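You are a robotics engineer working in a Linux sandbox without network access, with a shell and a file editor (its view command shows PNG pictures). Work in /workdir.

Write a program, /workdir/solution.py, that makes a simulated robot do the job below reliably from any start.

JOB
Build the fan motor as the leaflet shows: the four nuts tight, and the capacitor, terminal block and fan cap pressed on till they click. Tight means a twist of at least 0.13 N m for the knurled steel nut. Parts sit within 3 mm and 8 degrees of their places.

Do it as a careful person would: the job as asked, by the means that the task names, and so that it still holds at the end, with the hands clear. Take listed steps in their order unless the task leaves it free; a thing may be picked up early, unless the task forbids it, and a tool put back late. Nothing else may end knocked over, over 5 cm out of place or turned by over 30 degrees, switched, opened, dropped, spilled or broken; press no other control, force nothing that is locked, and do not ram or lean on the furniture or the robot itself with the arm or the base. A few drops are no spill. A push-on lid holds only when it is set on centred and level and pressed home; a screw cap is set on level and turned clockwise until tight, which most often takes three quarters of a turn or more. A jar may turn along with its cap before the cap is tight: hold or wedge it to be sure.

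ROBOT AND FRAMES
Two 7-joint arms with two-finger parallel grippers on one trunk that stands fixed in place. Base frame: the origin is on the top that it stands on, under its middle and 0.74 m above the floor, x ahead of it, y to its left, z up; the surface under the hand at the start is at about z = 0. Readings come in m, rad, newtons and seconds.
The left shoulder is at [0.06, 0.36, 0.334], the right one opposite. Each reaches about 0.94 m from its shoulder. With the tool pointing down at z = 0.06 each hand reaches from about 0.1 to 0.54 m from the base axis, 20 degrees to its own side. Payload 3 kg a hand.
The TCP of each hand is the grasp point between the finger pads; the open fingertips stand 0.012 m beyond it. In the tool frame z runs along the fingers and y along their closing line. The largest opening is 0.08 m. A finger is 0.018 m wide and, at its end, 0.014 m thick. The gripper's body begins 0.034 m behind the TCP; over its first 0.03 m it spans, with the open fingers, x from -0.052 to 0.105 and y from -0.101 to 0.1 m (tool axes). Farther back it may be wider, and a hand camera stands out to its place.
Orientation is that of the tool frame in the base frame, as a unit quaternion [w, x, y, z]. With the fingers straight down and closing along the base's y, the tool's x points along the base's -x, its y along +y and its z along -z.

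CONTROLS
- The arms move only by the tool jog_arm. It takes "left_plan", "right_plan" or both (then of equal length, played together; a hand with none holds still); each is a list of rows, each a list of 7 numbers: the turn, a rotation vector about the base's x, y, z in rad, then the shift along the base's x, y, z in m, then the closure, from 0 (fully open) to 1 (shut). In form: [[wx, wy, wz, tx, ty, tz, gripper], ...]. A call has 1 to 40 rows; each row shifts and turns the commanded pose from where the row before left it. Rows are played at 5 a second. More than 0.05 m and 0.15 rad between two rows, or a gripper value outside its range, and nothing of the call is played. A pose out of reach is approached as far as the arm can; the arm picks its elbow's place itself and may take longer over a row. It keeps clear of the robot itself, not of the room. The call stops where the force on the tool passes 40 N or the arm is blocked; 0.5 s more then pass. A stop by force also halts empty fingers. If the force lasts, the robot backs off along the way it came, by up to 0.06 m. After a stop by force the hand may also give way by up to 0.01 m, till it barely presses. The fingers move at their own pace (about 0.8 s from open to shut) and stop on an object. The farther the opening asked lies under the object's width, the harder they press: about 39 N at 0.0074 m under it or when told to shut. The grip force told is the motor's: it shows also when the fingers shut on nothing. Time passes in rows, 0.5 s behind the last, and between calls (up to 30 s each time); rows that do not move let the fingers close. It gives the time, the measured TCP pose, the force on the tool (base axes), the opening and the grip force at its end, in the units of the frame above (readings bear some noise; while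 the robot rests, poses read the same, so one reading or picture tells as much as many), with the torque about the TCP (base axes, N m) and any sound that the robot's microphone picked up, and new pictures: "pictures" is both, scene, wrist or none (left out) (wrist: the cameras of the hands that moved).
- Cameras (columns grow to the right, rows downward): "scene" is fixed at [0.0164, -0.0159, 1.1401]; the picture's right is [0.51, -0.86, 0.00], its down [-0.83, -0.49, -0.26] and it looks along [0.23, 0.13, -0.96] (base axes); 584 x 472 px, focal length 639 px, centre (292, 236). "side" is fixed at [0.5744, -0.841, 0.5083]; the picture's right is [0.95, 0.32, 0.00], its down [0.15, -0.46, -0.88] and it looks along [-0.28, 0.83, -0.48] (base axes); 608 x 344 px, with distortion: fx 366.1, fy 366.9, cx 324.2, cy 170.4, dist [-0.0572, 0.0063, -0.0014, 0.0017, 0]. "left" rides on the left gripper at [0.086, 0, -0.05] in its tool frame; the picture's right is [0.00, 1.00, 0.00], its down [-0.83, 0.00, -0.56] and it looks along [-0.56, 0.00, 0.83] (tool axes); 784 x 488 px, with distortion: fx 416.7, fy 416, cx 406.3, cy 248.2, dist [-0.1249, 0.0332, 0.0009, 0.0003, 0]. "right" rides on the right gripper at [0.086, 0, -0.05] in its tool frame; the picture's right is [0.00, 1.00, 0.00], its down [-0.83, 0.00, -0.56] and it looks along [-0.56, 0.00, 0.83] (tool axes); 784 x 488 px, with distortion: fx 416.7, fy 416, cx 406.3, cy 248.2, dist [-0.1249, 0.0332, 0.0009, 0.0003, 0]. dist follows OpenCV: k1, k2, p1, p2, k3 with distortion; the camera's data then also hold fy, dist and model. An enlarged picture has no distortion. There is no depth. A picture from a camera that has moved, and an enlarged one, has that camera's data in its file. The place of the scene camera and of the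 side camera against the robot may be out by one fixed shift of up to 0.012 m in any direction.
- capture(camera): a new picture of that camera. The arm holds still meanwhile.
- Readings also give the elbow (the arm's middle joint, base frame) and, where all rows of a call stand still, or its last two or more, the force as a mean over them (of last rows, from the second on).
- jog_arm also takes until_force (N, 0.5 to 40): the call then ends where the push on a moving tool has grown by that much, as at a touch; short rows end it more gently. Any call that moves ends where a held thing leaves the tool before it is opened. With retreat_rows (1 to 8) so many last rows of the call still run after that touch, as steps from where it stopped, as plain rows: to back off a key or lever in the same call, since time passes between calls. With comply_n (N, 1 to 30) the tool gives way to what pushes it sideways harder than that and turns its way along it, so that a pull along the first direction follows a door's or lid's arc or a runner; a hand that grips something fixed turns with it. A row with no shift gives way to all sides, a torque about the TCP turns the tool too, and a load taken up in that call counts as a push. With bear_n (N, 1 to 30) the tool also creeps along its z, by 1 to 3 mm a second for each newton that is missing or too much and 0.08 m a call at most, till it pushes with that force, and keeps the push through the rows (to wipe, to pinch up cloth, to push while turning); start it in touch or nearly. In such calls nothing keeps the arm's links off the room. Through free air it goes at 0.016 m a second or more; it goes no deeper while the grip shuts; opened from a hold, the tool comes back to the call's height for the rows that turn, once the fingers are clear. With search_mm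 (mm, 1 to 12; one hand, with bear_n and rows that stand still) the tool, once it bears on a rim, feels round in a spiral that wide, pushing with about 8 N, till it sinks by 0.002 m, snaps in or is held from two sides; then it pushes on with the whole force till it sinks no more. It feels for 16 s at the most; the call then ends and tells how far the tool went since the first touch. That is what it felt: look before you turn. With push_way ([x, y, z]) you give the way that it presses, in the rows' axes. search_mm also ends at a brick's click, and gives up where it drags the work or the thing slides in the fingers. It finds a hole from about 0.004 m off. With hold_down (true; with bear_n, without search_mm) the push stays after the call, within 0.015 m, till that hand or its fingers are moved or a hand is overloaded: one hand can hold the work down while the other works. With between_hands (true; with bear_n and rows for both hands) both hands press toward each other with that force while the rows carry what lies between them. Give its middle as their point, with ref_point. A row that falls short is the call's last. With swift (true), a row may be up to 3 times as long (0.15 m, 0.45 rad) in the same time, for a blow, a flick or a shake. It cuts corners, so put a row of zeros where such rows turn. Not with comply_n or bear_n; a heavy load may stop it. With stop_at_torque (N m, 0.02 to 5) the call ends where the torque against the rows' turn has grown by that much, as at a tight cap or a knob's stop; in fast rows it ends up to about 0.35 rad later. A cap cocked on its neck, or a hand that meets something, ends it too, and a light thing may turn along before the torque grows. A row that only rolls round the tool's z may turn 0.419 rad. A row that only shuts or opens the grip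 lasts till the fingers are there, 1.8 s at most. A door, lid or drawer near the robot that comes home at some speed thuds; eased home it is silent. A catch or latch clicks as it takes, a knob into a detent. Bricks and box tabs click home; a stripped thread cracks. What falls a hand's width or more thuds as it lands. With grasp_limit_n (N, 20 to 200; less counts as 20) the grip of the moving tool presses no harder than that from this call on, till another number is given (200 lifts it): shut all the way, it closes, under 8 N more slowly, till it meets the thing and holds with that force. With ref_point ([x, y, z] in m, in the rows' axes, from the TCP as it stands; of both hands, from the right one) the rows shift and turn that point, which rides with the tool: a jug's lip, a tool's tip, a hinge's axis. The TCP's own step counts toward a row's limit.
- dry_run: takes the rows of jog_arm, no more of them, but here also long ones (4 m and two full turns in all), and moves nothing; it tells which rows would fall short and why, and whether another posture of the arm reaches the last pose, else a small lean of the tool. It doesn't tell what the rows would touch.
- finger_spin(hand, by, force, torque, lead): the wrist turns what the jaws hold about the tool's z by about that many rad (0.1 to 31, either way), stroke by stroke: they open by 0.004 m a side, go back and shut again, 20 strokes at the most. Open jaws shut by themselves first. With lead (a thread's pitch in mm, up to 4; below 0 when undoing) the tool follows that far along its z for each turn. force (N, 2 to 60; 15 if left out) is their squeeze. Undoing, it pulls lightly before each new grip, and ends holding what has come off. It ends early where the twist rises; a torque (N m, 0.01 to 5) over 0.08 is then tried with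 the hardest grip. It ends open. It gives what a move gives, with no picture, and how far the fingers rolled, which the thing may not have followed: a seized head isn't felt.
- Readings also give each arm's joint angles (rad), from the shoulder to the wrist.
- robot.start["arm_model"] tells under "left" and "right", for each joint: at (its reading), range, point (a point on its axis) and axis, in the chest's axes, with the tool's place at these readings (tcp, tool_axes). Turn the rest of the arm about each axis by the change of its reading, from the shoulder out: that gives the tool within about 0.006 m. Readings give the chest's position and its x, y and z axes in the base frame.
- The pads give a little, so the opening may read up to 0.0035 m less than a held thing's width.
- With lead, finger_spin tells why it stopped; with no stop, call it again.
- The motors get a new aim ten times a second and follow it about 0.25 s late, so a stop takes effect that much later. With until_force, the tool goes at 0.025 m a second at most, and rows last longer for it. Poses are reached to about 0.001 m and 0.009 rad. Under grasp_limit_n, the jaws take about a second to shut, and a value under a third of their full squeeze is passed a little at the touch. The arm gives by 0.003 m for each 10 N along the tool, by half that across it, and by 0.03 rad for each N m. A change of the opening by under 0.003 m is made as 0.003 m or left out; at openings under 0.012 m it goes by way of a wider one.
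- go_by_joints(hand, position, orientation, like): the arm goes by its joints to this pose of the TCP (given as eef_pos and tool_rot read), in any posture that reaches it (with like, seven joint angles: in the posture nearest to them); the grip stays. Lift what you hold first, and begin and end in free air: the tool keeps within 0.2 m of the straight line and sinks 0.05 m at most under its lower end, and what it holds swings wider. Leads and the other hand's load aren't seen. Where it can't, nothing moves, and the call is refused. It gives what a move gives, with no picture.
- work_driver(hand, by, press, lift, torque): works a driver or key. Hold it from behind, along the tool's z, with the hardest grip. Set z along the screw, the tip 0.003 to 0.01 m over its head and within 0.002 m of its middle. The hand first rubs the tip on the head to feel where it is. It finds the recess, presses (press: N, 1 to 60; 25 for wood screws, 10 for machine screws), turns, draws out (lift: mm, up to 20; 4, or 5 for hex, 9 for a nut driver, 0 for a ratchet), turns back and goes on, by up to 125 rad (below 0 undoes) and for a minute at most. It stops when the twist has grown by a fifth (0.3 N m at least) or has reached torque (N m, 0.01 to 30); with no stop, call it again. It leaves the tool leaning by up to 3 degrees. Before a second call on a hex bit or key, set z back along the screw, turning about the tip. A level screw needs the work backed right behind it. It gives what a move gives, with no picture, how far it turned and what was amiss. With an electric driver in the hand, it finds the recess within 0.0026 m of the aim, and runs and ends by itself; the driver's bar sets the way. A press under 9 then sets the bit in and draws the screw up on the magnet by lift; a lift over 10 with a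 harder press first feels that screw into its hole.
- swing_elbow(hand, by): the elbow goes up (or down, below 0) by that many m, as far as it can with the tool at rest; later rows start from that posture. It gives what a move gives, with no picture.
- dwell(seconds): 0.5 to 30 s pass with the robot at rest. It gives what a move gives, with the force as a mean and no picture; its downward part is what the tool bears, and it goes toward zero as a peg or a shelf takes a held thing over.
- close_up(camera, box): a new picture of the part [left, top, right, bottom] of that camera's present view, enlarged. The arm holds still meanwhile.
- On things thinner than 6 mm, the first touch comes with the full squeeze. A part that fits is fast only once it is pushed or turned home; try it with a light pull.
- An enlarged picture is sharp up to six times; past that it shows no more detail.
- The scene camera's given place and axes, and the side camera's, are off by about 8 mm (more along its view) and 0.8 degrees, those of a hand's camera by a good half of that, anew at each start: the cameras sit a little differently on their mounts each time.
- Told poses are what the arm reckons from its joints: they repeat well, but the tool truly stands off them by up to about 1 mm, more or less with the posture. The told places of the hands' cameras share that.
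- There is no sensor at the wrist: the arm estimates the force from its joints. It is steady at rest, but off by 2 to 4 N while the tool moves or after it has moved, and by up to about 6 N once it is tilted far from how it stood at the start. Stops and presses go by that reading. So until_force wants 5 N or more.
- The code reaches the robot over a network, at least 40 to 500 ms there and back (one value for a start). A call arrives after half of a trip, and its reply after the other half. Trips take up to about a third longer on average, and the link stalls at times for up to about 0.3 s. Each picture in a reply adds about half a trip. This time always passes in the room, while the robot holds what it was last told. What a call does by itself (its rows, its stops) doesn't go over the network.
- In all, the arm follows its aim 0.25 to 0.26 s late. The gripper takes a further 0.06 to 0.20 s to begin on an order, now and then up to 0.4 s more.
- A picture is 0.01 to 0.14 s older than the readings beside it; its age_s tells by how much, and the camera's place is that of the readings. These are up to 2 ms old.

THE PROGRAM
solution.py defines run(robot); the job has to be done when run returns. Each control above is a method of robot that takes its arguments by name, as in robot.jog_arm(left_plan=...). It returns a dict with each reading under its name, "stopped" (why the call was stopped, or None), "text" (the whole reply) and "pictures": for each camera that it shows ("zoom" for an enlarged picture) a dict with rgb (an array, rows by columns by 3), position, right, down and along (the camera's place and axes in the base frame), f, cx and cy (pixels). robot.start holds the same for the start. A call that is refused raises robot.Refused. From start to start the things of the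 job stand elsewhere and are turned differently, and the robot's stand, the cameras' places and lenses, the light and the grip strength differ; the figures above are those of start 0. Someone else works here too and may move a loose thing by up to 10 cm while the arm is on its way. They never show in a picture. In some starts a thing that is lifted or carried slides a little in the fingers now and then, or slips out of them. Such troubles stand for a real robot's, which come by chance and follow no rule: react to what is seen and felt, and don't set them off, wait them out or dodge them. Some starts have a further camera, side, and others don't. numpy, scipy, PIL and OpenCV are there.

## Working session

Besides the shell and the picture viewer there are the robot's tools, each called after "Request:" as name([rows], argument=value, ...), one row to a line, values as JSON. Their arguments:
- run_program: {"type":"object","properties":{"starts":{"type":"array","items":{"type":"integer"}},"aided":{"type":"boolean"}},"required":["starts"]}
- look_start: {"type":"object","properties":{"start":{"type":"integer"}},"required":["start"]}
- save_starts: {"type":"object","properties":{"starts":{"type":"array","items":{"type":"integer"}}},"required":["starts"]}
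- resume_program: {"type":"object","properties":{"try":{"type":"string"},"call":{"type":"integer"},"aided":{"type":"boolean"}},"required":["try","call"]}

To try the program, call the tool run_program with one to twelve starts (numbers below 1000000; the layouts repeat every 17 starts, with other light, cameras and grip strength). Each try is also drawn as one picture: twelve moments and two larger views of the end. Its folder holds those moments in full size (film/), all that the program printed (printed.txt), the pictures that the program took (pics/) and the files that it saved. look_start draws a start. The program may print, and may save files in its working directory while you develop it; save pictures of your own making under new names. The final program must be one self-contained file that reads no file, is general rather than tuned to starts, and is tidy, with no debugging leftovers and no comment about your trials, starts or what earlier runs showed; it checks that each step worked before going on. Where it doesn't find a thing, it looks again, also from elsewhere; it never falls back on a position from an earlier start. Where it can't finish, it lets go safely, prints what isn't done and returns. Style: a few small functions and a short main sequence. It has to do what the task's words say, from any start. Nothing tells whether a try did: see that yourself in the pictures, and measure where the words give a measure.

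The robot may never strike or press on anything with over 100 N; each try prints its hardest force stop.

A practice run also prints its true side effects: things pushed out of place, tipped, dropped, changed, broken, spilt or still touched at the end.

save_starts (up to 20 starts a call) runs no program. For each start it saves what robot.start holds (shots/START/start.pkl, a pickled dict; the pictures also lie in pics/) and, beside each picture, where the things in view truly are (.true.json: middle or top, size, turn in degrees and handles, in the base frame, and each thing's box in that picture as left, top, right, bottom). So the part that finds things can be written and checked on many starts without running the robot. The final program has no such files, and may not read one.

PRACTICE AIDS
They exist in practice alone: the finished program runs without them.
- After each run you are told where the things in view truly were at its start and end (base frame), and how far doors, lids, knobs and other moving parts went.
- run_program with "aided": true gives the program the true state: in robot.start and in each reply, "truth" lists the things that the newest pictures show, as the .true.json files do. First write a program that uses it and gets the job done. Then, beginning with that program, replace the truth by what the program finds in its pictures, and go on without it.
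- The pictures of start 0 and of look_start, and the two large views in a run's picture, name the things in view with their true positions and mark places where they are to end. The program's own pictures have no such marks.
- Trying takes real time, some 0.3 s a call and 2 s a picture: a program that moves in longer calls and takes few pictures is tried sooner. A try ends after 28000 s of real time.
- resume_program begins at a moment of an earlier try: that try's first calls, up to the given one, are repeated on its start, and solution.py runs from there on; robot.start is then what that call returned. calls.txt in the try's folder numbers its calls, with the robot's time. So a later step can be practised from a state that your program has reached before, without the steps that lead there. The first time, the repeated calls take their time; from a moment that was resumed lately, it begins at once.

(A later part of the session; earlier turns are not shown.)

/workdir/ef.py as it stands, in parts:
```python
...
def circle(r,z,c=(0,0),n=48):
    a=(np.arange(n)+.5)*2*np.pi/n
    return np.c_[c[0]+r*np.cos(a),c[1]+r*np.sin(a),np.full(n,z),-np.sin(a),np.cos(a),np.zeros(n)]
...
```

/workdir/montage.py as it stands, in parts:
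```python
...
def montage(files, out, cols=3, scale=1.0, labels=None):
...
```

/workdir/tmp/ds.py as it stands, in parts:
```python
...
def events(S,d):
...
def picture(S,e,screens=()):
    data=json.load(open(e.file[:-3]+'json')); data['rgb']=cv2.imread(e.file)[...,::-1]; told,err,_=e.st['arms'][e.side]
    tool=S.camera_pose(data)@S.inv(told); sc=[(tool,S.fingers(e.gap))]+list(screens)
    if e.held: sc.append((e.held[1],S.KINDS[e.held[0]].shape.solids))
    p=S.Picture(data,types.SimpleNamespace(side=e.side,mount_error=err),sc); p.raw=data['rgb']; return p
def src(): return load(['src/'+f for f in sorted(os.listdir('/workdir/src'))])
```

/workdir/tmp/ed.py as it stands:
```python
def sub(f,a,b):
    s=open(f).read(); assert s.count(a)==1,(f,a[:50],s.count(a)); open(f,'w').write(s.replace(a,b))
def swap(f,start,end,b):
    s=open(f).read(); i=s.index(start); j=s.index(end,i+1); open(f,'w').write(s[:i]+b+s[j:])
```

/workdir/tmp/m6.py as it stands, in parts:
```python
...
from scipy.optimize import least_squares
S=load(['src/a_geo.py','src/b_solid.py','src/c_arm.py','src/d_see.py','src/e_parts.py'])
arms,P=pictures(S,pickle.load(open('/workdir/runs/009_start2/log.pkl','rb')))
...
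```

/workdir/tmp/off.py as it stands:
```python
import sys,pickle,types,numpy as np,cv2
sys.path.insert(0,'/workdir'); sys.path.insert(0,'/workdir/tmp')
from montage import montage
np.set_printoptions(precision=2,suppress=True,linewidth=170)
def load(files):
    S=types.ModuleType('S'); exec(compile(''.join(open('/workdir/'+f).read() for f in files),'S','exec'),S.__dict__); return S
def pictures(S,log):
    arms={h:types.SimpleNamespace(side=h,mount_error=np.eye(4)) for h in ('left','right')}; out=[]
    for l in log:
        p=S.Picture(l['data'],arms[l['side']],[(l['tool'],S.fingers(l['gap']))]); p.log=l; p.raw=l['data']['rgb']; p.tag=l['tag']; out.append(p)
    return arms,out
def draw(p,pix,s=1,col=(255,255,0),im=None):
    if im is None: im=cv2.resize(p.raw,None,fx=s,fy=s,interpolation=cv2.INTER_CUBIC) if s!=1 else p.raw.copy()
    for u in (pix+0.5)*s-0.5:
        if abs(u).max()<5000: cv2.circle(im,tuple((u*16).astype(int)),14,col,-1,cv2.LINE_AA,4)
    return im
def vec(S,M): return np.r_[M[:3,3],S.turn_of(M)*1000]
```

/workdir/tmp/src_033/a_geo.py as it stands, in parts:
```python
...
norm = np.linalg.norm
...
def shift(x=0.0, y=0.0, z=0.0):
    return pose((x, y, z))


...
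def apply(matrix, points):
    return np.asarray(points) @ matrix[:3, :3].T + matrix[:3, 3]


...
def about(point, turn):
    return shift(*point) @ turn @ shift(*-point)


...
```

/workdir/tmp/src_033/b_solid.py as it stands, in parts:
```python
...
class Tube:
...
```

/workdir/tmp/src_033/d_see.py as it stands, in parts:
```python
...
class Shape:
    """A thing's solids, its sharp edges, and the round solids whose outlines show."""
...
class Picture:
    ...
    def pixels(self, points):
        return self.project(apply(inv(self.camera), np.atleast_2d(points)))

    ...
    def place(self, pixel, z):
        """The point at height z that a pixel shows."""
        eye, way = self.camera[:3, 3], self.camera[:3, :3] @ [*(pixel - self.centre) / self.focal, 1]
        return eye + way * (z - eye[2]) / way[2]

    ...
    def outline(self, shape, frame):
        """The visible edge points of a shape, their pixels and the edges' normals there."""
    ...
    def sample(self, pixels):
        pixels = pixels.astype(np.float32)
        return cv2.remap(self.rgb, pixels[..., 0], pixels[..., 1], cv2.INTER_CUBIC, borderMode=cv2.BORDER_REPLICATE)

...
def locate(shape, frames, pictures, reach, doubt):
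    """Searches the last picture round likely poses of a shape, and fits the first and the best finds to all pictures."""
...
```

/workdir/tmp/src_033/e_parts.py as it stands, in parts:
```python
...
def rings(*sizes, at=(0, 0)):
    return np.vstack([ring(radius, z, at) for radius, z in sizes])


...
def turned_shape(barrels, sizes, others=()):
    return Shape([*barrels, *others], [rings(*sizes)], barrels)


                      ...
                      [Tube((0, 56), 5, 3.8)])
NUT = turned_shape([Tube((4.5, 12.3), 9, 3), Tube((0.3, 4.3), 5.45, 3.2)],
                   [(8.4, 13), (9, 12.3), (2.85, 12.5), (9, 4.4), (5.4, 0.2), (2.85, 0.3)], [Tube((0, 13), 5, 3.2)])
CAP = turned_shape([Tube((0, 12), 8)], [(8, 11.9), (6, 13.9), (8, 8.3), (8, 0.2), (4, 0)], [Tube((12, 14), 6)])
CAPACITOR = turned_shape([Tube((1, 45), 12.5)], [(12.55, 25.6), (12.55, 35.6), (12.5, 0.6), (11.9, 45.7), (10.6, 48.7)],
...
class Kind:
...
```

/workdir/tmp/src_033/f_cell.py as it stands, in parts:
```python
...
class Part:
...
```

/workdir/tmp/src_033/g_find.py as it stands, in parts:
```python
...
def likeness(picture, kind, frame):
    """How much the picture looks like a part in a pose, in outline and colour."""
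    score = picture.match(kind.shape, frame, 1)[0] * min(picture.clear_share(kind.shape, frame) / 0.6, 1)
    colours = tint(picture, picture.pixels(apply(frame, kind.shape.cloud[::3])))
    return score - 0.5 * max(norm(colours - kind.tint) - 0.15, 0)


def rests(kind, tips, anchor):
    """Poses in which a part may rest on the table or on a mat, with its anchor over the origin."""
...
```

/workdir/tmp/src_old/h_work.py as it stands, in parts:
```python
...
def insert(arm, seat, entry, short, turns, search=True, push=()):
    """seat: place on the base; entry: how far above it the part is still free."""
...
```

```bash
cd /workdir; grep -n "STEP 12" runs/033_start82/log.txt; awk '/STEP 12/{f=1} f' runs/033_start82/log.txt | cut -c1-230 | head -110
```

```text
288:[420 1059s cpu126 w1471] STEP 12 nut
[420 1059s cpu126 w1471] STEP 12 nut
[421 1073s cpu137 w1492] PICK left nut [135.91  -1.34   3.75] top [170.2  -26.05 210.  ] tool [  132.09     1.04    17.06 -2867.08   866.89   484.69] slant [0. 0. 0.] [ 1.11 -0.1   0.12  2.49  0.23  1.04 -2.65]
[422 1073s cpu139 w1495]   see recognise nut fit 0 like 0.59 clear 1.0 [136.15  -2.38  -3.64   0.58  10.06   0.19] ERR[ 0.2 -0.4 -4.1]t180 [1.5, 1.39, 1.46, 0.69, 0.8, 0.83, 0.85, 1.53, 0.91, 0.78, 1.0, 1.05, 0.85, 0.6, 0.87, 1.01
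[424 1077s cpu139 w1500]   see refine nut fit 0.7 like 0.54 clear 1.0 [135.54  -1.81  -4.99  13.26  15.26   0.1 ] d [-0.58  0.49 -1.36] ERR[-0.4  0.1 -5.5]t180
[426 1082s cpu139 w1504]   see refine nut fit 0.39 like 0.36 clear 1.0 [135.78  -1.98  -4.69   8.51  15.51   0.1 ] d [ 0.24 -0.14  0.31] ERR[-0.1 -0.  -5.2]t180
[427 1084s cpu139 w1505]   gripped nut 17.2 want 17.96 N 22.9 [0.  0.7 0.9]
[428 1086s cpu139 w1508]    > jog_arm  stopped in row 7 (left hand): the held thing left the tool; the commanded pose is now the measured one
[428 1086s cpu139 w1508] TROUBLE a part slipped out of the fingers in move slide jog _cmd command
[432 1093s cpu139 w1512] FIND nut [135.3   -2.44  61.04]
[435 1098s cpu139 w1519]   cand nut 0.58@[ 195. -102.   18.]
[437 1101s cpu141 w1525]   see recognise nut fit 0 like 0.63 clear 1.0 [ 198.49 -105.38   15.01    0.07 3123.56   19.22] ERR[-0.4  1.7  1.5]t180 [1.16, 1.15, 1.39, 0.65, 0.68, 0.74, 0.69, 1.44, 0.91, 1.05, 0.9, 0.85, 0.77, 0.86, 0
[441 1117s cpu142 w1539] PICK right nut [ 198.6  -105.3     8.51] top [198.6  -24.51 210.  ] tool [ 198.6   -97.38   19.02 1936.58 1936.71 -502.43] slant [0. 0. 0.] [ 1.06 -0.08  0.19  2.46 -0.15  1.24 -3.38]
[442 1117s cpu144 w1543]   see recognise nut fit 0 like 0.68 clear 1.0 [ 199.05 -105.41   13.87  313.46 3118.94  -51.02] ERR[0.1 1.4 0.4]t180 [1.48, 1.35, 1.38, 0.9, 1.0, 0.94, 0.88, 1.43, 0.85, 0.93, 0.63, 0.54, 0.93, 0.91, 0.53,
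[444 1121s cpu144 w1548]   see refine nut fit 0.49 like 0.64 clear 1.0 [  198.71  -105.26    14.02  -313.   -3109.93     6.57] d [-0.46  0.35  0.15] ERR[-0.4  1.7  0.5]t180
[446 1126s cpu145 w1553]   see refine nut fit 0.2 like 0.42 clear 1.0 [  196.34  -104.96    14.8   -311.65 -3092.82   -35.16] d [-2.45  0.49  0.78] ERR[ 20.1 -60.8   1.3]t180
[447 1128s cpu145 w1554] TROUBLE the fingers missed the nut in take_part pick close_on
[452 1141s cpu146 w1565] PICK right nut [ 198.6  -105.28    7.52] top [215.49 -22.22 210.  ] tool [ 200.22  -97.33   17.9  2131.08 1741.42 -573.51] slant [0. 0. 0.] [ 0.36 -0.04  0.83  2.41 -0.07  1.28 -3.31]
[453 1141s cpu148 w1569]   see recognise nut fit 0 like 0.0 clear 1.0 [  198.71  -105.26    14.02  -313.   -3109.93     6.57] ERR[ 22.6 -61.3   0.5]t180 [0.0, 0.0, 0.0, 0.0, 0.0, 0.0, 0.0, 0.0, 0.0, 0.01, 0.0, 0.0, 0.0, 0.0, 0.0, 
[453 1141s cpu148 w1569] TROUBLE the nut is gone from its place in build advance take_part pick
[456 1147s cpu148 w1572] FIND nut [ 198.6  -105.28    7.52]
[462 1161s cpu149 w1585]   cand nut 0.86@[176. -44.   7.]
[464 1164s cpu150 w1590]   see recognise nut fit 0 like 0.61 clear 1.0 [175.84 -43.82  -2.89  -7.13  13.28 -99.65] ERR[-0.1  0.2 -3.4]t180 [1.49, 1.42, 1.41, 0.54, 0.67, 0.78, 0.8, 1.47, 0.89, 1.03, 0.94, 0.86, 0.81, 0.91, 0.63, 0
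[465 1172s cpu152 w1597] PICK left nut [175.93 -43.78   3.61] top [177.92 -42.83 210.  ] tool [  176.08   -43.71    14.61   610.04 -3066.89     5.74] slant [0. 0. 0.] [ 1.16 -0.18  0.13  2.63  0.06  0.69  1.63]
[466 1172s cpu154 w1602]   see recognise nut fit 0 like 0.61 clear 1.0 [175.95 -44.34  -3.52   7.74  -1.84 -99.66] ERR[-0.1 -0.4 -4. ]t180 [1.47, 1.33, 1.45, 0.67, 0.66, 0.58, 0.58, 1.46, 0.89, 0.87, 0.89, 0.91, 0.47, 0.62, 0.77, 
[468 1176s cpu154 w1606]   see refine nut fit 0.59 like 0.69 clear 1.0 [176.37 -44.37  -4.98   3.94  -6.23 -99.72] d [ 0.39 -0.01 -1.46] ERR[ 0.3 -0.4 -5.5]t180
[470 1180s cpu154 w1610]   see refine nut fit 0.47 like 0.52 clear 1.0 [176.16 -44.43  -4.71   6.24  -3.81 -99.74] d [-0.2  -0.07  0.28] ERR[ 0.1 -0.5 -5.2]t180
[471 1182s cpu154 w1612]   gripped nut 17.2 want 17.99 N 22.7 [ 0.1  1.  -0.6]
[473 1186s cpu155 w1618] INSTALL left nut (-1, -34, 73)
[475 1189s cpu155 w1624]   see check_load nut fit 0.62 like 0.46 clear 0.96 [313.07  83.86 193.09   8.75 -13.86 177.36] d [-0.03 -0.36  0.31] ERR[-0.  -0.2 -4.4]t180
[475 1189s cpu155 w1624]   held nut gap 17.2 [   0.15   -0.    -17.41    0.27   -1.06 -492.01] change [ 0.   -0.25  0.   -0.   -0.    0.  ]
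[476 1189s cpu157 w1630]   see check_base base fit 0.91 like 0.66 clear 0.54 [  346.24    80.31    -0.7      0.94    -0.62 -1660.77] d [-0.24 -0.08 -0.7 ] ERR[ 0.2 -0.7 -0.7]t0
[478 1193s cpu157 w1635]   see check_load nut fit 0.61 like 0.38 clear 0.95 [311.41  84.36  90.87   8.66 -10.1  167.89] d [-0.37 -0.3   0.41] ERR[-0.7 -0.7 -4.6]t180
[478 1193s cpu157 w1635]   held nut gap 17.2 [   0.15   -0.25  -17.41    0.27   -1.06 -492.01] change [ 0.   -0.01  0.   -0.   -0.    0.  ]
[479 1193s cpu158 w1638]   see check_base base fit 0.87 like 0.68 clear 0.56 [  346.15    80.25    -0.77    -0.27    -0.88 -1661.01] d [-0.11 -0.03 -0.77] ERR[ 0.1 -0.7 -0.8]t0
[480 1198s cpu158 w1642]   lowered [ 0.82  0.59 -1.23] [-0.5  0.  -0.3] [ 0.89  0.05 -0.06  2.81  0.04  0.28  1.46] ''
[481 1200s cpu158 w1643]   let go 25.2 [-0.4  0.  -0.2] ''
[482 1204s cpu158 w1650]      stroke -0.04 [312.3  84.7  92.3] [ 0.4  0.6 -0.5] gap 24.8 [ 0.52  0.06  0.3   2.81 -0.03  0.27 -2.94]
[483 1212s cpu158 w1660]      stroke 4.4 [312.2  84.7  92.2] [-0.4  0.  -0.2] gap 25.5 [ 0.57  0.05  0.25  2.81 -0.01  0.27 -2.95]
[484 1219s cpu158 w1669]      stroke 4.4 [312.   84.6  92.1] [0.3 0.8 0.4] gap 24.8 [ 0.61  0.06  0.21  2.81  0.    0.27 -2.96]
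[485 1226s cpu158 w1678]      stroke 4.4 [312.5  84.9  90.5] [ 0.4 -0.3 -0.5] gap 25.5 [ 0.62  0.06  0.2   2.81 -0.01  0.26 -2.94]
[486 1232s cpu158 w1687]      stroke 4.4 [312.2  84.6  90. ] [ 0.3  0.1 -0.4] gap 24.9 [ 0.6   0.06  0.22  2.81 -0.01  0.26 -2.95]
[487 1239s cpu158 w1695]      stroke 4.4 [312.6  84.8  89.9] [-0.2  0.6  1. ] gap 24.8 [ 0.59  0.07  0.23  2.81 -0.02  0.26 -2.94]
[488 1246s cpu158 w1704]      stroke 4.4 [312.4  84.9  88.9] [ 0.  -0.4  0.9] gap 24.8 [ 0.58  0.07  0.24  2.81 -0.02  0.25 -2.94]
[489 1253s cpu158 w1713]      stroke 4.4 [311.9  84.7  88.6] [ 0.5  0.3 -0.7] gap 24.9 [ 0.57  0.07  0.25  2.81 -0.02  0.26 -2.94]
[491 1296s cpu158 w1766]    > finger_spin {'by': 10, 'force': 35, 'torque': 0.17} fingers rolled: 10.001
[491 1296s cpu158 w1766]    > finger_spin {'by': 10, 'force': 35, 'torque': 0.17} strokes: 5
[491 1296s cpu158 w1766]      at [312.1  84.4  88.5] [ 1.7 -0.1  0. ] [0.04, 0.04, -0.05] gap 26.6
[492 1336s cpu158 w1825]    > finger_spin {'by': 10, 'force': 35, 'torque': 0.17} fingers rolled: 10.001
[492 1336s cpu158 w1825]    > finger_spin {'by': 10, 'force': 35, 'torque': 0.17} strokes: 5
[492 1336s cpu158 w1825]      at [312.1  84.6  89. ] [-0.1 -0.5 -0.2] [0.05, -0.16, -0.07] gap 26.7
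[493 1375s cpu158 w1889]    > finger_spin {'by': 10, 'force': 35, 'torque': 0.17} fingers rolled: 10.001
[493 1375s cpu158 w1889]    > finger_spin {'by': 10, 'force': 35, 'torque': 0.17} strokes: 5
[493 1375s cpu158 w1889]      at [312.2  84.9  89.4] [ 0.  -0.2 -0.2] [0.09, -0.15, 0.0] gap 27.9
[494 1414s cpu158 w1940]    > finger_spin {'by': 10, 'force': 35, 'torque': 0.17} fingers rolled: 10.001
[494 1414s cpu158 w1940]    > finger_spin {'by': 10, 'force': 35, 'torque': 0.17} strokes: 5
[494 1414s cpu158 w1940]      at [311.8  84.8  89.2] [1.1 0.1 0. ] [0.12, -0.04, -0.18] gap 27.9
[495 1452s cpu158 w1996]    > finger_spin {'by': 10, 'force': 35, 'torque': 0.17} fingers rolled: 10.001
[495 1452s cpu158 w1996]    > finger_spin {'by': 10, 'force': 35, 'torque': 0.17} strokes: 4
[495 1452s cpu158 w1996]      at [311.8  84.8  90.8] [ 0.6 -0.6 -0.6] [0.19, -0.06, 0.02] gap 27.9
[496 1499s cpu158 w2071]    > finger_spin {'by': 10, 'force': 35, 'torque': 0.17} fingers rolled: 10.001
[496 1499s cpu158 w2071]    > finger_spin {'by': 10, 'force': 35, 'torque': 0.17} strokes: 5
[496 1499s cpu158 w2071]      at [312.5  84.2  91.9] [ 0.7 -0.4 -1.4] [0.18, -0.04, -0.16] gap 27.7
[496 1499s cpu158 w2071] TROUBLE the nut does not get tight in advance install screw tighten
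[500 1506s cpu158 w2077] MEND nut
[503 1510s cpu160 w2085]   see check_base base fit 0.8 like 0.5 clear 0.43 [  346.15    80.58    -0.58    -0.32    -2.06 -1660.56] d [-0.03  0.39 -0.58] ERR[ 0.1 -0.4 -0.6]t0
[505 1518s cpu160 w2090]   lowered [-0.4  -0.33 -0.91] [-0.5  0.6 -0.5] [ 0.81  0.07  0.02  2.81 -0.    0.27 -1.36] ''
[506 1556s cpu160 w2142]    > finger_spin {'by': 10, 'force': 35, 'torque': 0.17} fingers rolled: 10.001
[506 1556s cpu160 w2142]    > finger_spin {'by': 10, 'force': 35, 'torque': 0.17} strokes: 5
[506 1556s cpu160 w2142]      at [312.1  84.4  88.5] [-0.9  0.  -0.8] [-0.01, -0.28, 0.0] gap 26.7
[507 1595s cpu160 w2194]    > finger_spin {'by': 10, 'force': 35, 'torque': 0.17} fingers rolled: 10.001
[507 1595s cpu160 w2194]    > finger_spin {'by': 10, 'force': 35, 'torque': 0.17} strokes: 4
[507 1595s cpu160 w2194]      at [311.9  84.6  89.1] [0.2 0.  0. ] [0.05, -0.15, -0.18] gap 27.9
[508 1634s cpu160 w2247]    > finger_spin {'by': 10, 'force': 35, 'torque': 0.17} fingers rolled: 10.001
[508 1634s cpu160 w2247]    > finger_spin {'by': 10, 'force': 35, 'torque': 0.17} strokes: 5
[508 1634s cpu160 w2247]      at [311.2  85.1  89.9] [ 0.5  0.7 -0.3] [-0.02, -0.14, -0.11] gap 27.7
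[509 1672s cpu161 w2302]    > finger_spin {'by': 10, 'force': 35, 'torque': 0.17} fingers rolled: 10.001
[509 1672s cpu161 w2302]    > finger_spin {'by': 10, 'force': 35, 'torque': 0.17} strokes: 4
[509 1672s cpu161 w2302]      at [312.4  85.   90. ] [ 1.7  0.6 -0.8] [-0.07, 0.1, -0.01] gap 27.9
[510 1719s cpu161 w2360]    > finger_spin {'by': 10, 'force': 35, 'torque': 0.17} fingers rolled: 10.001
[510 1719s cpu161 w2360]    > finger_spin {'by': 10, 'force': 35, 'torque': 0.17} strokes: 5
[510 1719s cpu161 w2360]      at [312.   84.6  90.9] [ 1.1 -0.6 -0.4] [0.14, 0.01, 0.0] gap 27.9
[511 1759s cpu161 w2424]    > finger_spin {'by': 10, 'force': 35, 'torque': 0.17} fingers rolled: 10.001
[511 1759s cpu161 w2424]    > finger_spin {'by': 10, 'force': 35, 'torque': 0.17} strokes: 5
[511 1759s cpu161 w2424]      at [311.8  85.1  91.7] [-0.4 -0.9 -1.3] [0.17, -0.17, -0.2] gap 27.9
[511 1759s cpu161 w2424] TROUBLE the nut does not get tight in build advance mend tighten
[515 1767s cpu161 w2432] MEND nut
[518 1772s cpu164 w2442]   see check_base base fit 0.81 like 0.55 clear 0.46 [  346.36    80.51    -0.63    -0.48    -2.16 -1660.79] d [ 0.16  0.   -0.63] ERR[ 0.3 -0.4 -0.6]t0
[520 1779s cpu164 w2446]   lowered [-0.51  0.21 -1.98] [ 0.3 -0.5  0.8] [ 0.03  0.1   0.74  2.81 -0.24  0.26 -1.71] ''
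[521 1818s cpu164 w2500]    > finger_spin {'by': 10, 'force': 35, 'torque': 0.17} fingers rolled: 10.001
[521 1818s cpu164 w2500]    > finger_spin {'by': 10, 'force': 35, 'torque': 0.17} strokes: 5
[521 1818s cpu164 w2500]      at [311.9  85.2  90.6] [ 0.8  0.4 -0.4] [-0.01, -0.07, 0.04] gap 27.9
[522 1858s cpu164 w2561]    > finger_spin {'by': 10, 'force': 35, 'torque': 0.17} fingers rolled: 10.001
[522 1858s cpu164 w2561]    > finger_spin {'by': 10, 'force': 35, 'torque': 0.17} strokes: 5
[522 1858s cpu164 w2561]      at [311.9  84.7  91.1] [ 0.3 -0.2  0.1] [0.03, -0.14, -0.1] gap 27.7
[523 1896s cpu165 w2626]    > finger_spin {'by': 10, 'force': 35, 'torque': 0.17} fingers rolled: 10.001
[523 1896s cpu165 w2626]    > finger_spin {'by': 10, 'force': 35, 'torque': 0.17} strokes: 4
[523 1896s cpu165 w2626]      at [311.7  84.6  92.7] [ 0.5 -0.7 -0.2] [0.07, -0.14, -0.03] gap 26.7
[524 1942s cpu165 w2689]    > finger_spin {'by': 10, 'force': 35, 'torque': 0.17} fingers rolled: 10.001
[524 1942s cpu165 w2689]    > finger_spin {'by': 10, 'force': 35, 'torque': 0.17} strokes: 5
[524 1942s cpu165 w2689]      at [311.6  84.9  93. ] [ 0.7  0.5 -0.2] [0.08, -0.18, -0.01] gap 27.7
[525 1981s cpu165 w2764]    > finger_spin {'by': 10, 'force': 35, 'torque': 0.17} fingers rolled: 10.001
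[525 1981s cpu165 w2764]    > finger_spin {'by': 10, 'force': 35, 'torque': 0.17} strokes: 5
[525 1981s cpu165 w2764]      at [312.6  84.5  92.8] [ 0.5  0.2 -1.1] [-0.04, -0.08, 0.03] gap 27.9
[526 2021s cpu165 w2820]    > finger_spin {'by': 10, 'force': 35, 'torque': 0.17} fingers rolled: 10.001
[526 2021s cpu165 w2820]    > finger_spin {'by': 10, 'force': 35, 'torque': 0.17} strokes: 5
[526 2021s cpu165 w2820]      at [311.5  84.8  92.5] [ 1.5 -0.7  0. ] [-0.02, -0.08, -0.08] gap 27.9
[526 2021s cpu165 w2820] TROUBLE the nut does not get tight in build advance mend tighten
[530 2029s cpu165 w2826] MEND nut
[534 2036s cpu169 w2836]   see check_base base fit 0.87 like 0.39 clear 0.44 [  346.42    80.08    -0.54     0.33    -1.25 -1662.51] d [ 0.02 -0.4  -0.54] ERR[ 0.4 -0.9 -0.5]t0
[536 2044s cpu169 w2840]   lowered [ 1.22 -0.44 -0.93] [0.8 0.5 0.7] [ 1.38  0.08 -0.52  2.8   0.15  0.27 -3.3 ] ''
```

```bash
cd /workdir; cat montage.py | head -30; ls runs/033_start82/o4[2-7]*; grep -c "t180" runs/033_*/log.txt runs/032_*/log.txt | grep -v ":0"; cat tmp/ds.py | head -60
```

```text
import sys
from PIL import Image, ImageDraw
def montage(files, out, cols=3, scale=1.0, labels=None):
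    ims=[Image.open(f).convert('RGB') if isinstance(f,str) else Image.fromarray(f) for f in files]
    w=int(max(i.width for i in ims)*scale); h=int(max(i.height for i in ims)*scale)
    rows=(len(ims)+cols-1)//cols
    M=Image.new('RGB',(w*cols,h*rows))
    for k,i in enumerate(ims):
        i=i.resize((int(i.width*scale),int(i.height*scale)),Image.LANCZOS)
        if labels: ImageDraw.Draw(i).text((3,3),str(labels[k]),fill=(255,255,0))
        M.paste(i,((k%cols)*w,(k//cols)*h))
    M.save(out)
if __name__=='__main__':
    montage(sys.argv[4:],sys.argv[1],int(sys.argv[2]),float(sys.argv[3]),[f[-30:] for f in sys.argv[4:]])
runs/033_start82/o422_nut.jpg
runs/033_start82/o424_nut.jpg
runs/033_start82/o426_nut.jpg
runs/033_start82/o437_nut.jpg
runs/033_start82/o442_nut.jpg
runs/033_start82/o444_nut.jpg
runs/033_start82/o446_nut.jpg
runs/033_start82/o453_nut.jpg
runs/033_start82/o464_nut.jpg
runs/033_start82/o466_nut.jpg
runs/033_start82/o468_nut.jpg
runs/033_start82/o470_nut.jpg
runs/033_start82/o475_nut.jpg
runs/033_start82/o476_base.jpg
runs/033_start82/o478_nut.jpg
runs/033_start82/o479_base.jpg
runs/033_start82/log.txt:15
"""events of logged runs with their pictures"""
import sys,os,re,glob,json; sys.path.insert(0,'/workdir/tmp')
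from off import *
def nums(s): return np.array(s.split(),float)
def events(S,d):
    closes=[int(l.split()[0]) for l in open(d+'/calls.txt') if 'close_up' in l]; pics=sorted(glob.glob(d+'/pics/*zoom.png'),key=lambda f:int(os.path.basename(f).split('_')[0])); assert len(closes)==len(pics),(len(closes),len(pics))
    pic=dict(zip(closes,pics)); refused=0; st=None; side=None; gap=80; held=None
    for l in open(d+'/log.txt'):
        m=re.match(r'\[(\d+) ',l)
        if not m: continue
        n=int(m[1])
        if 'REFUSED' in l: refused+=1
        if ' STEP ' in l: st=pickle.load(open(glob.glob(d+f'/state{n:03d}_*.pkl')[0],'rb')); step=l.split('STEP')[1].split()
        m=re.search(r'(PICK|INSTALL|SET) (left|right)',l)
        if m: side=m[2]; k=0; held=None; gap=80
        m=re.search(r'held \w+ gap ([\d.]+)',l)
        if m: gap=float(m[1])
        m=re.search(r'see (\w+) (\w+) fit ([\d.-]+) like ([\d.-]+) clear ([\d.]+) \[([^]]*)\]',l)
        if m and st and side and n-refused in pic:
            v=nums(m[6]); frame=S.pose(v[:3],v[3:]/1000); e=re.search(r'ERR\[([^]]*)\]t(\S+)',l)
            truth=S.apply(frame,S.KINDS[m[2]].shape.middle)-nums(e[1]) if e else None
            if m[1]=='check_load': held=(m[2],frame)
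            if m[1]=='check_base': k+=1
            yield types.SimpleNamespace(run=d[-2:],n=n,who=m[1],name=m[2],fit=float(m[3]),like=float(m[4]),frame=frame,truth=truth,tilt=e and e[2],file=pic[n-refused],st=st,side=side,gap=gap,held=held,k=k,step=step)
def picture(S,e,screens=()):
    data=json.load(open(e.file[:-3]+'json')); data['rgb']=cv2.imread(e.file)[...,::-1]; told,err,_=e.st['arms'][e.side]
    tool=S.camera_pose(data)@S.inv(told); sc=[(tool,S.fingers(e.gap))]+list(screens)
    if e.held: sc.append((e.held[1],S.KINDS[e.held[0]].shape.solids))
    p=S.Picture(data,types.SimpleNamespace(side=e.side,mount_error=err),sc); p.raw=data['rgb']; return p
def src(): return load(['src/'+f for f in sorted(os.listdir('/workdir/src'))])
```

```bash
cd /workdir; cd runs/033_start82; python3 ../../montage.py /workdir/tmp/m.png 3 0.55 o422_nut.jpg o424_nut.jpg o426_nut.jpg o442_nut.jpg o444_nut.jpg o446_nut.jpg o464_nut.jpg o468_nut.jpg o475_nut.jpg; cd ../..; grep -h "nut" runs/033_start82/log.txt | grep -E "cand|recognise" | cut -c1-200 | head -12; python3 - <<'E'
import json,glob
for f in sorted(glob.glob('/workdir/shots/*/pics/*scene.true.json'))[:0]: print(f)
E
ls shots | head -30; ls shots/0 shots/0/pics
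```

```text
[55 109s cpu27 w170]   cand nut 0.89@[176. 132.   7.] 0.88@[ 265. -259.   13.] 0.85@[196.  24.   6.] 0.81@[ 335. -271.    9.]
[300 610s cpu96 w802]   see recognise nut fit 0 like 0.6 clear 1.0 [176.7  131.41   1.42   8.61   3.31  99.91] ERR[-0.3 -0.6  0.9]t0 [1.53, 1.47, 1.47, 0.49, 0.51, 0.48, 0.38, 0.95, 0.87, 0.61, 0.62, 
[333 732s cpu104 w976]   see recognise nut fit 0 like 0.7 clear 1.0 [ 195.93   24.11    1.41   -3.52  -21.62 -200.25] ERR[-0.2  0.1  0.9]t0 [1.55]
[346 754s cpu106 w998]   cand nut 0.75@[138.  -1.   8.]
[352 767s cpu107 w1010]   see recognise nut fit 0 like 0.63 clear 1.0 [136.01  -1.33  -2.75   2.64 -15.52 -99.79] ERR[-0.1  0.7 -3.2]t180 [1.53, 1.45, 1.41, 0.62, 0.68, 0.76, 0.63, 1.47, 0.93, 1.01, 0
[355 778s cpu114 w1024]   see recognise nut fit 0 like 0.71 clear 1.0 [ 336.15 -273.26    6.19    5.14  -11.     -0.36] ERR[ 0.1 -0.3 -0.3]t0 [1.47, 1.48, 1.48, 0.55, 0.6, 0.55, 0.61, 0.85, 0.66, 1.19
[389 903s cpu122 w1209]   see recognise nut fit 0 like 0.73 clear 1.0 [ 265.41 -260.8     6.33    2.7     9.08 -100.05] ERR[ 0.5 -0.8 -0.2]t0 [1.7]
[422 1073s cpu139 w1495]   see recognise nut fit 0 like 0.59 clear 1.0 [136.15  -2.38  -3.64   0.58  10.06   0.19] ERR[ 0.2 -0.4 -4.1]t180 [1.5, 1.39, 1.46, 0.69, 0.8, 0.83, 0.85, 1.53, 0.91, 0.78, 1.
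[435 1098s cpu139 w1519]   cand nut 0.58@[ 195. -102.   18.]
[437 1101s cpu141 w1525]   see recognise nut fit 0 like 0.63 clear 1.0 [ 198.49 -105.38   15.01    0.07 3123.56   19.22] ERR[-0.4  1.7  1.5]t180 [1.16, 1.15, 1.39, 0.65, 0.68, 0.74, 0.69, 1.44, 0.91, 
[442 1117s cpu144 w1543]   see recognise nut fit 0 like 0.68 clear 1.0 [ 199.05 -105.41   13.87  313.46 3118.94  -51.02] ERR[0.1 1.4 0.4]t180 [1.48, 1.35, 1.38, 0.9, 1.0, 0.94, 0.88, 1.43, 0.85, 0.93,
[453 1141s cpu148 w1569]   see recognise nut fit 0 like 0.0 clear 1.0 [  198.71  -105.26    14.02  -313.   -3109.93     6.57] ERR[ 22.6 -61.3   0.5]t180 [0.0, 0.0, 0.0, 0.0, 0.0, 0.0, 0.0, 0.0, 0.0, 0
0
1
10
11
12
13
14
15
16
2
3
4
5
6
7
8
9
shots/0:
pics
start.pkl

shots/0/pics:
000_left.json
000_left.png
000_left.true.json
000_right.json
000_right.png
000_right.true.json
000_scene.json
000_scene.png
000_scene.true.json
000_side.json
000_side.png
000_side.true.json
```

View /workdir/tmp/m.png

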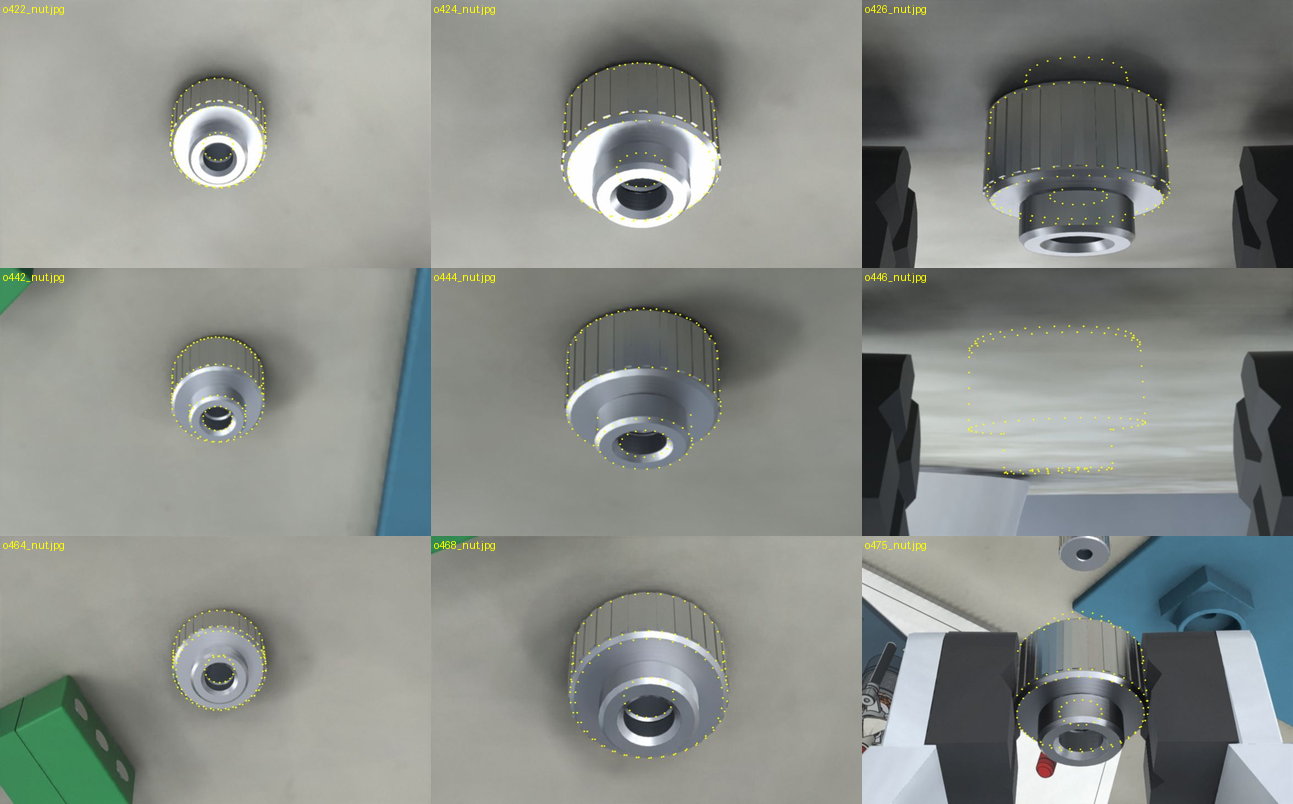

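```bash
cd /workdir; cat > tmp/inv.py <<'E'
import sys; sys.path.insert(0,'/workdir/tmp')
from ds import *
S=src()
exec(os.environ.get('PRE',''))
names=sys.argv[1].split(',')
rows=[]
for d in sorted(glob.glob('runs/03[0-3]_start*')):
    try: ev=list(events(S,d))
    except Exception as x: continue
    for e in ev:
        if e.who=='recognise' and e.name in names and e.truth is not None and e.like>0.3 and e.tilt in('0','1','180','179'):
            if e.tilt in '01' and (e.n*7)%int(sys.argv[2]): continue
            p=picture(S,e); part=S.Part(e.name,e.frame); out=[]
            for tip in (S.UPRIGHT,S.INVERTED):
                px=p.pixels(part.middle)[0]
                fr=[S.shift(*p.place(px,f[2]@[*part.shape.middle,1])[:2])@f for f in S.rests(part.kind,[tip],part.shape.middle)]
                f,s=S.locate(part.shape,fr,[p],12,(3,3,3,.15,.15,.15)); l=S.likeness(p,part.kind,f)
                out+=[s+l,S.apply(f,part.shape.hull)[:,2].min()]
            rows.append((e.name,e.tilt,d[-11:],e.n,*np.round(out,2),round(e.truth[2]-part.shape.height/2,1)))
for n in names:
    for r in rows:
        if r[0]==n and r[1] not in '01': print(*r)
    a=np.array([r[4:] for r in rows if r[0]==n and r[1] in '01'],float)
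    print(n,len(a),'upright score pct',np.percentile(a[:,0],[0,5,50,100]),'inv',np.percentile(a[:,2],[0,50,95,100]),'diff',np.percentile(a[:,0]-a[:,2],[0,5,50]),'z err',np.percentile(a[:,1]-a[:,4],[0,5,50,95,100]))
E
OMP_NUM_THREADS=1 python3 tmp/inv.py nut,cap 1
```

```text
nut 180 033_start82 352 1.45 2.61 1.48 4.64 0.4
nut 180 033_start82 422 1.44 -0.29 1.04 0.68 0.5
nut 180 033_start82 437 1.39 0.11 1.45 2.04 0.5
nut 180 033_start82 442 1.35 -1.33 1.44 1.13 0.5
nut 180 033_start82 464 1.44 2.88 1.48 4.23 0.5
nut 180 033_start82 466 1.37 -0.99 1.47 1.31 0.5
nut 120 upright score pct [1.33 1.46 1.56 1.78] inv [0.73 0.96 1.24 1.36] diff [0.27 0.48 0.59] z err [-3.44 -1.45 -0.05  1.48  2.03]
cap 26 upright score pct [0.81 0.92 1.62 1.84] inv [0.67 1.29 1.38 1.49] diff [-0.05  0.03  0.3 ] z err [-31.58 -31.33 -28.87 -24.37 -24.19]
```

```bash
cd /workdir; cat > tmp/inv2.py <<'E'
import sys; sys.path.insert(0,'/workdir/tmp')
from ds import *
S=src()
ev={e.n:e for e in events(S,'runs/033_start82')}
sizes=eval(sys.argv[1])
sh=S.turned_shape([S.Tube((4.5,12.3),9,3),S.Tube((0.3,4.3),5.45,3.2)],sizes,[S.Tube((0,13),5,3.2)])
ims=[]
for n in (424,426,444,468,470,475):
    e=ev[n]; p=picture(S,e); f=S.shift(*e.truth+[0,0,6.0])@S.INVERTED if n!=475 else S.about(S.apply(e.frame,[0,0,8.5]),S.INVERTED)@e.frame
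    f,s=S.locate(sh,[f],[p],4,(1.5,1.5,1.5,.04,.04,.04))
    print(n,s,S.likeness(p,S.Kind(sh,()),f),S.apply(f,sh.middle)-e.truth)
    im=np.ascontiguousarray(p.raw.copy())
    for u in p.outline(sh,f)[1]: cv2.circle(im,tuple((u*16).astype(int)),28,(255,0,0),-1,cv2.LINE_AA,4)
    c=p.pixels(S.apply(f,sh.middle))[0].astype(int); ims.append(im[max(c[1]-220,0):c[1]+220,max(c[0]-220,0):c[0]+220])
sys.path.insert(0,'/workdir'); from montage import montage
montage(ims,'tmp/m.png',3,1.0)
E
OMP_NUM_THREADS=1 python3 tmp/inv2.py "[(8.4, 13), (9, 12.3), (2.85, 12.5), (9, 5.1), (8.4,4.5), (5.45,4.45),(5.45, 0.45), (5,0),(3.6,0),(2.85, 0.7)]"
```

```text
424 0.6803364562988281 0.6913524270057678 [ 0.77 -0.75 -0.36]
426 0.6067781756001134 0.4258262813091278 [ 0.97 -0.5  -1.03]
444 0.5440158747174413 0.5992504954338074 [-0.58  1.35  0.35]
468 0.5069055737189527 0.5995649099349976 [-0.23 -0.65 -0.58]
470 0.4975082554768041 0.5207175612449646 [-0.99 -0.98 -0.52]
475 0.6129790785399125 0.523952305316925 [-0.59 -0.71 -0.05]
```

View /workdir/tmp/m.png

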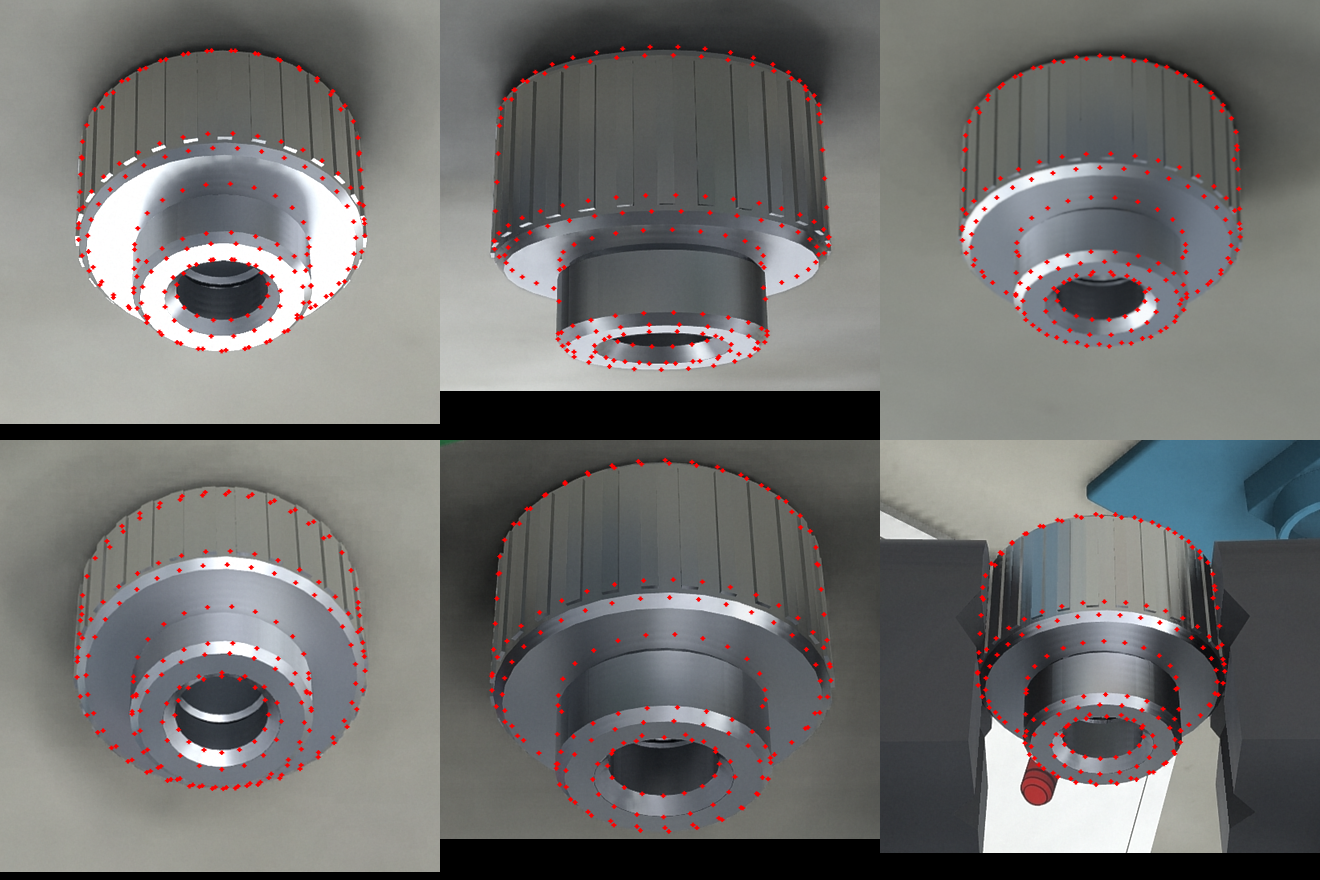

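```bash
cd /workdir; cat > tmp/inv3.py <<'E'
import sys; sys.path.insert(0,'/workdir/tmp')
from ds import *
S=src()
ev={e.n:e for e in events(S,'runs/033_start82')}
sizes=np.array([(8.4, 13), (9, 12.3), (2.85, 12.5), (9, 4.6), (8.3,4), (5.5,4),(5.5, 0.5), (5,0),(3.8,0),(2.9, 0.9)],float)
def shape(s): return S.turned_shape([S.Tube((4.2,12.3),9,3),S.Tube((0.5,3.8),5.5,3.2)],[tuple(x) for x in s],[S.Tube((0.2,13),5,3.9)])
P=[];F=[]
for n in (424,426,444,468,470,475):
    e=ev[n]; P.append(picture(S,e)); F.append(S.shift(*e.truth+[0,0,6.0])@S.INVERTED if n!=475 else S.about(S.apply(e.frame,[0,0,8.5]),S.INVERTED)@e.frame)
for it in range(4):
    sh=shape(sizes); sc=[]
    for k,p in enumerate(P): F[k],s=S.locate(sh,[F[k]],[p],3,(1.5,1.5,1.5,.04,.04,.04)); sc.append(s)
    print(np.round(sc,2),sizes.round(2).tolist())
    for i in range(3,len(sizes)):
        best=[]
        for dr in np.arange(-.2,.21,.05):
            for dz in np.arange(-.2,.21,.05):
                t=0
                sh1=S.Shape(sh.solids,[S.rings(tuple(sizes[i]+[dr,dz]))]) if 0 else None
                sh.edges=S.rings(tuple(sizes[i]+[dr,dz])); b=sh.barrels; sh.barrels=()
                for p,f in zip(P,F):
                    pts,px,nn=p.outline(sh,f)
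                    if len(pts):
                        a=p.sample((px+nn)[None])[0]-p.sample((px-nn)[None])[0]; t+=np.sqrt(np.linalg.norm(a,axis=1)).mean()
                sh.barrels=b; best.append((t,dr,dz))
        _,dr,dz=max(best); sizes[i]+=[dr,dz]
E
OMP_NUM_THREADS=1 python3 tmp/inv3.py
```

```text
[0.72 0.6  0.61 0.58 0.56 0.71] [[8.4, 13.0], [9.0, 12.3], [2.85, 12.5], [9.0, 4.6], [8.3, 4.0], [5.5, 4.0], [5.5, 0.5], [5.0, 0.0], [3.8, 0.0], [2.9, 0.9]]
[0.92 0.77 0.79 0.79 0.72 0.84] [[8.4, 13.0], [9.0, 12.3], [2.85, 12.5], [8.9, 4.45], [8.35, 3.95], [5.35, 3.8], [5.5, 0.5], [5.0, -0.0], [3.6, -0.0], [2.8, 0.7]]
[0.93 0.75 0.79 0.81 0.75 0.86] [[8.4, 13.0], [9.0, 12.3], [2.85, 12.5], [8.9, 4.45], [8.35, 3.95], [5.45, 3.6], [5.55, 0.5], [5.0, -0.0], [3.5, -0.0], [2.8, 0.7]]
[0.93 0.78 0.79 0.81 0.74 0.86] [[8.4, 13.0], [9.0, 12.3], [2.85, 12.5], [8.9, 4.45], [8.35, 3.95], [5.5, 3.5], [5.55, 0.5], [5.0, -0.0], [3.5, -0.0], [2.8, 0.7]]
```

```bash
cd /workdir; python3 - <<'E'
import sys; sys.path.insert(0,'tmp')
from ed import *
swap('src/e_parts.py','NUT = turned_shape','CAP = turned_shape','''NUT = turned_shape([Tube((4.5, 12.3), 9, 3), Tube((0.5, 4), 5.5, 3.6)],
                   [(8.4, 13), (9, 12.3), (2.85, 12.5), (8.95, 4.45), (8.35, 3.95), (5.5, 0.5), (5, 0), (3.5, 0),
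                    (2.8, 0.7)], [Tube((0, 13), 5, 3.6)])
''')
E
grep -n -A4 "^NUT" src/e_parts.py; OMP_NUM_THREADS=1 python3 tmp/inv.py nut 1
```

```text
71:NUT = turned_shape([Tube((4.5, 12.3), 9, 3), Tube((0.5, 4), 5.5, 3.6)],
72-                   [(8.4, 13), (9, 12.3), (2.85, 12.5), (8.95, 4.45), (8.35, 3.95), (5.5, 0.5), (5, 0), (3.5, 0),
73-                    (2.8, 0.7)], [Tube((0, 13), 5, 3.6)])
74-CAP = turned_shape([Tube((0, 12), 8)], [(8, 11.9), (6, 13.9), (8, 8.3), (8, 0.2), (4, 0)], [Tube((12, 14), 6)])
75-CAPACITOR = turned_shape([Tube((1, 45), 12.5)], [(12.55, 25.6), (12.55, 35.6), (12.5, 0.6), (11.9, 45.7), (10.6, 48.7)],
nut 180 033_start82 352 1.43 3.12 1.55 5.23 0.4
nut 180 033_start82 422 1.45 0.2 1.61 2.72 0.5
nut 180 033_start82 437 1.32 0.91 1.5 2.38 0.5
nut 180 033_start82 442 1.31 0.03 1.51 2.56 0.5
nut 180 033_start82 464 1.4 3.38 1.47 5.1 0.5
nut 180 033_start82 466 1.38 -1.75 1.53 3.0 0.5
nut 120 upright score pct [1.3  1.42 1.51 1.78] inv [0.67 0.87 1.11 1.22] diff [0.43 0.52 0.65] z err [-3.11 -1.29  0.19  1.83  2.49]
```

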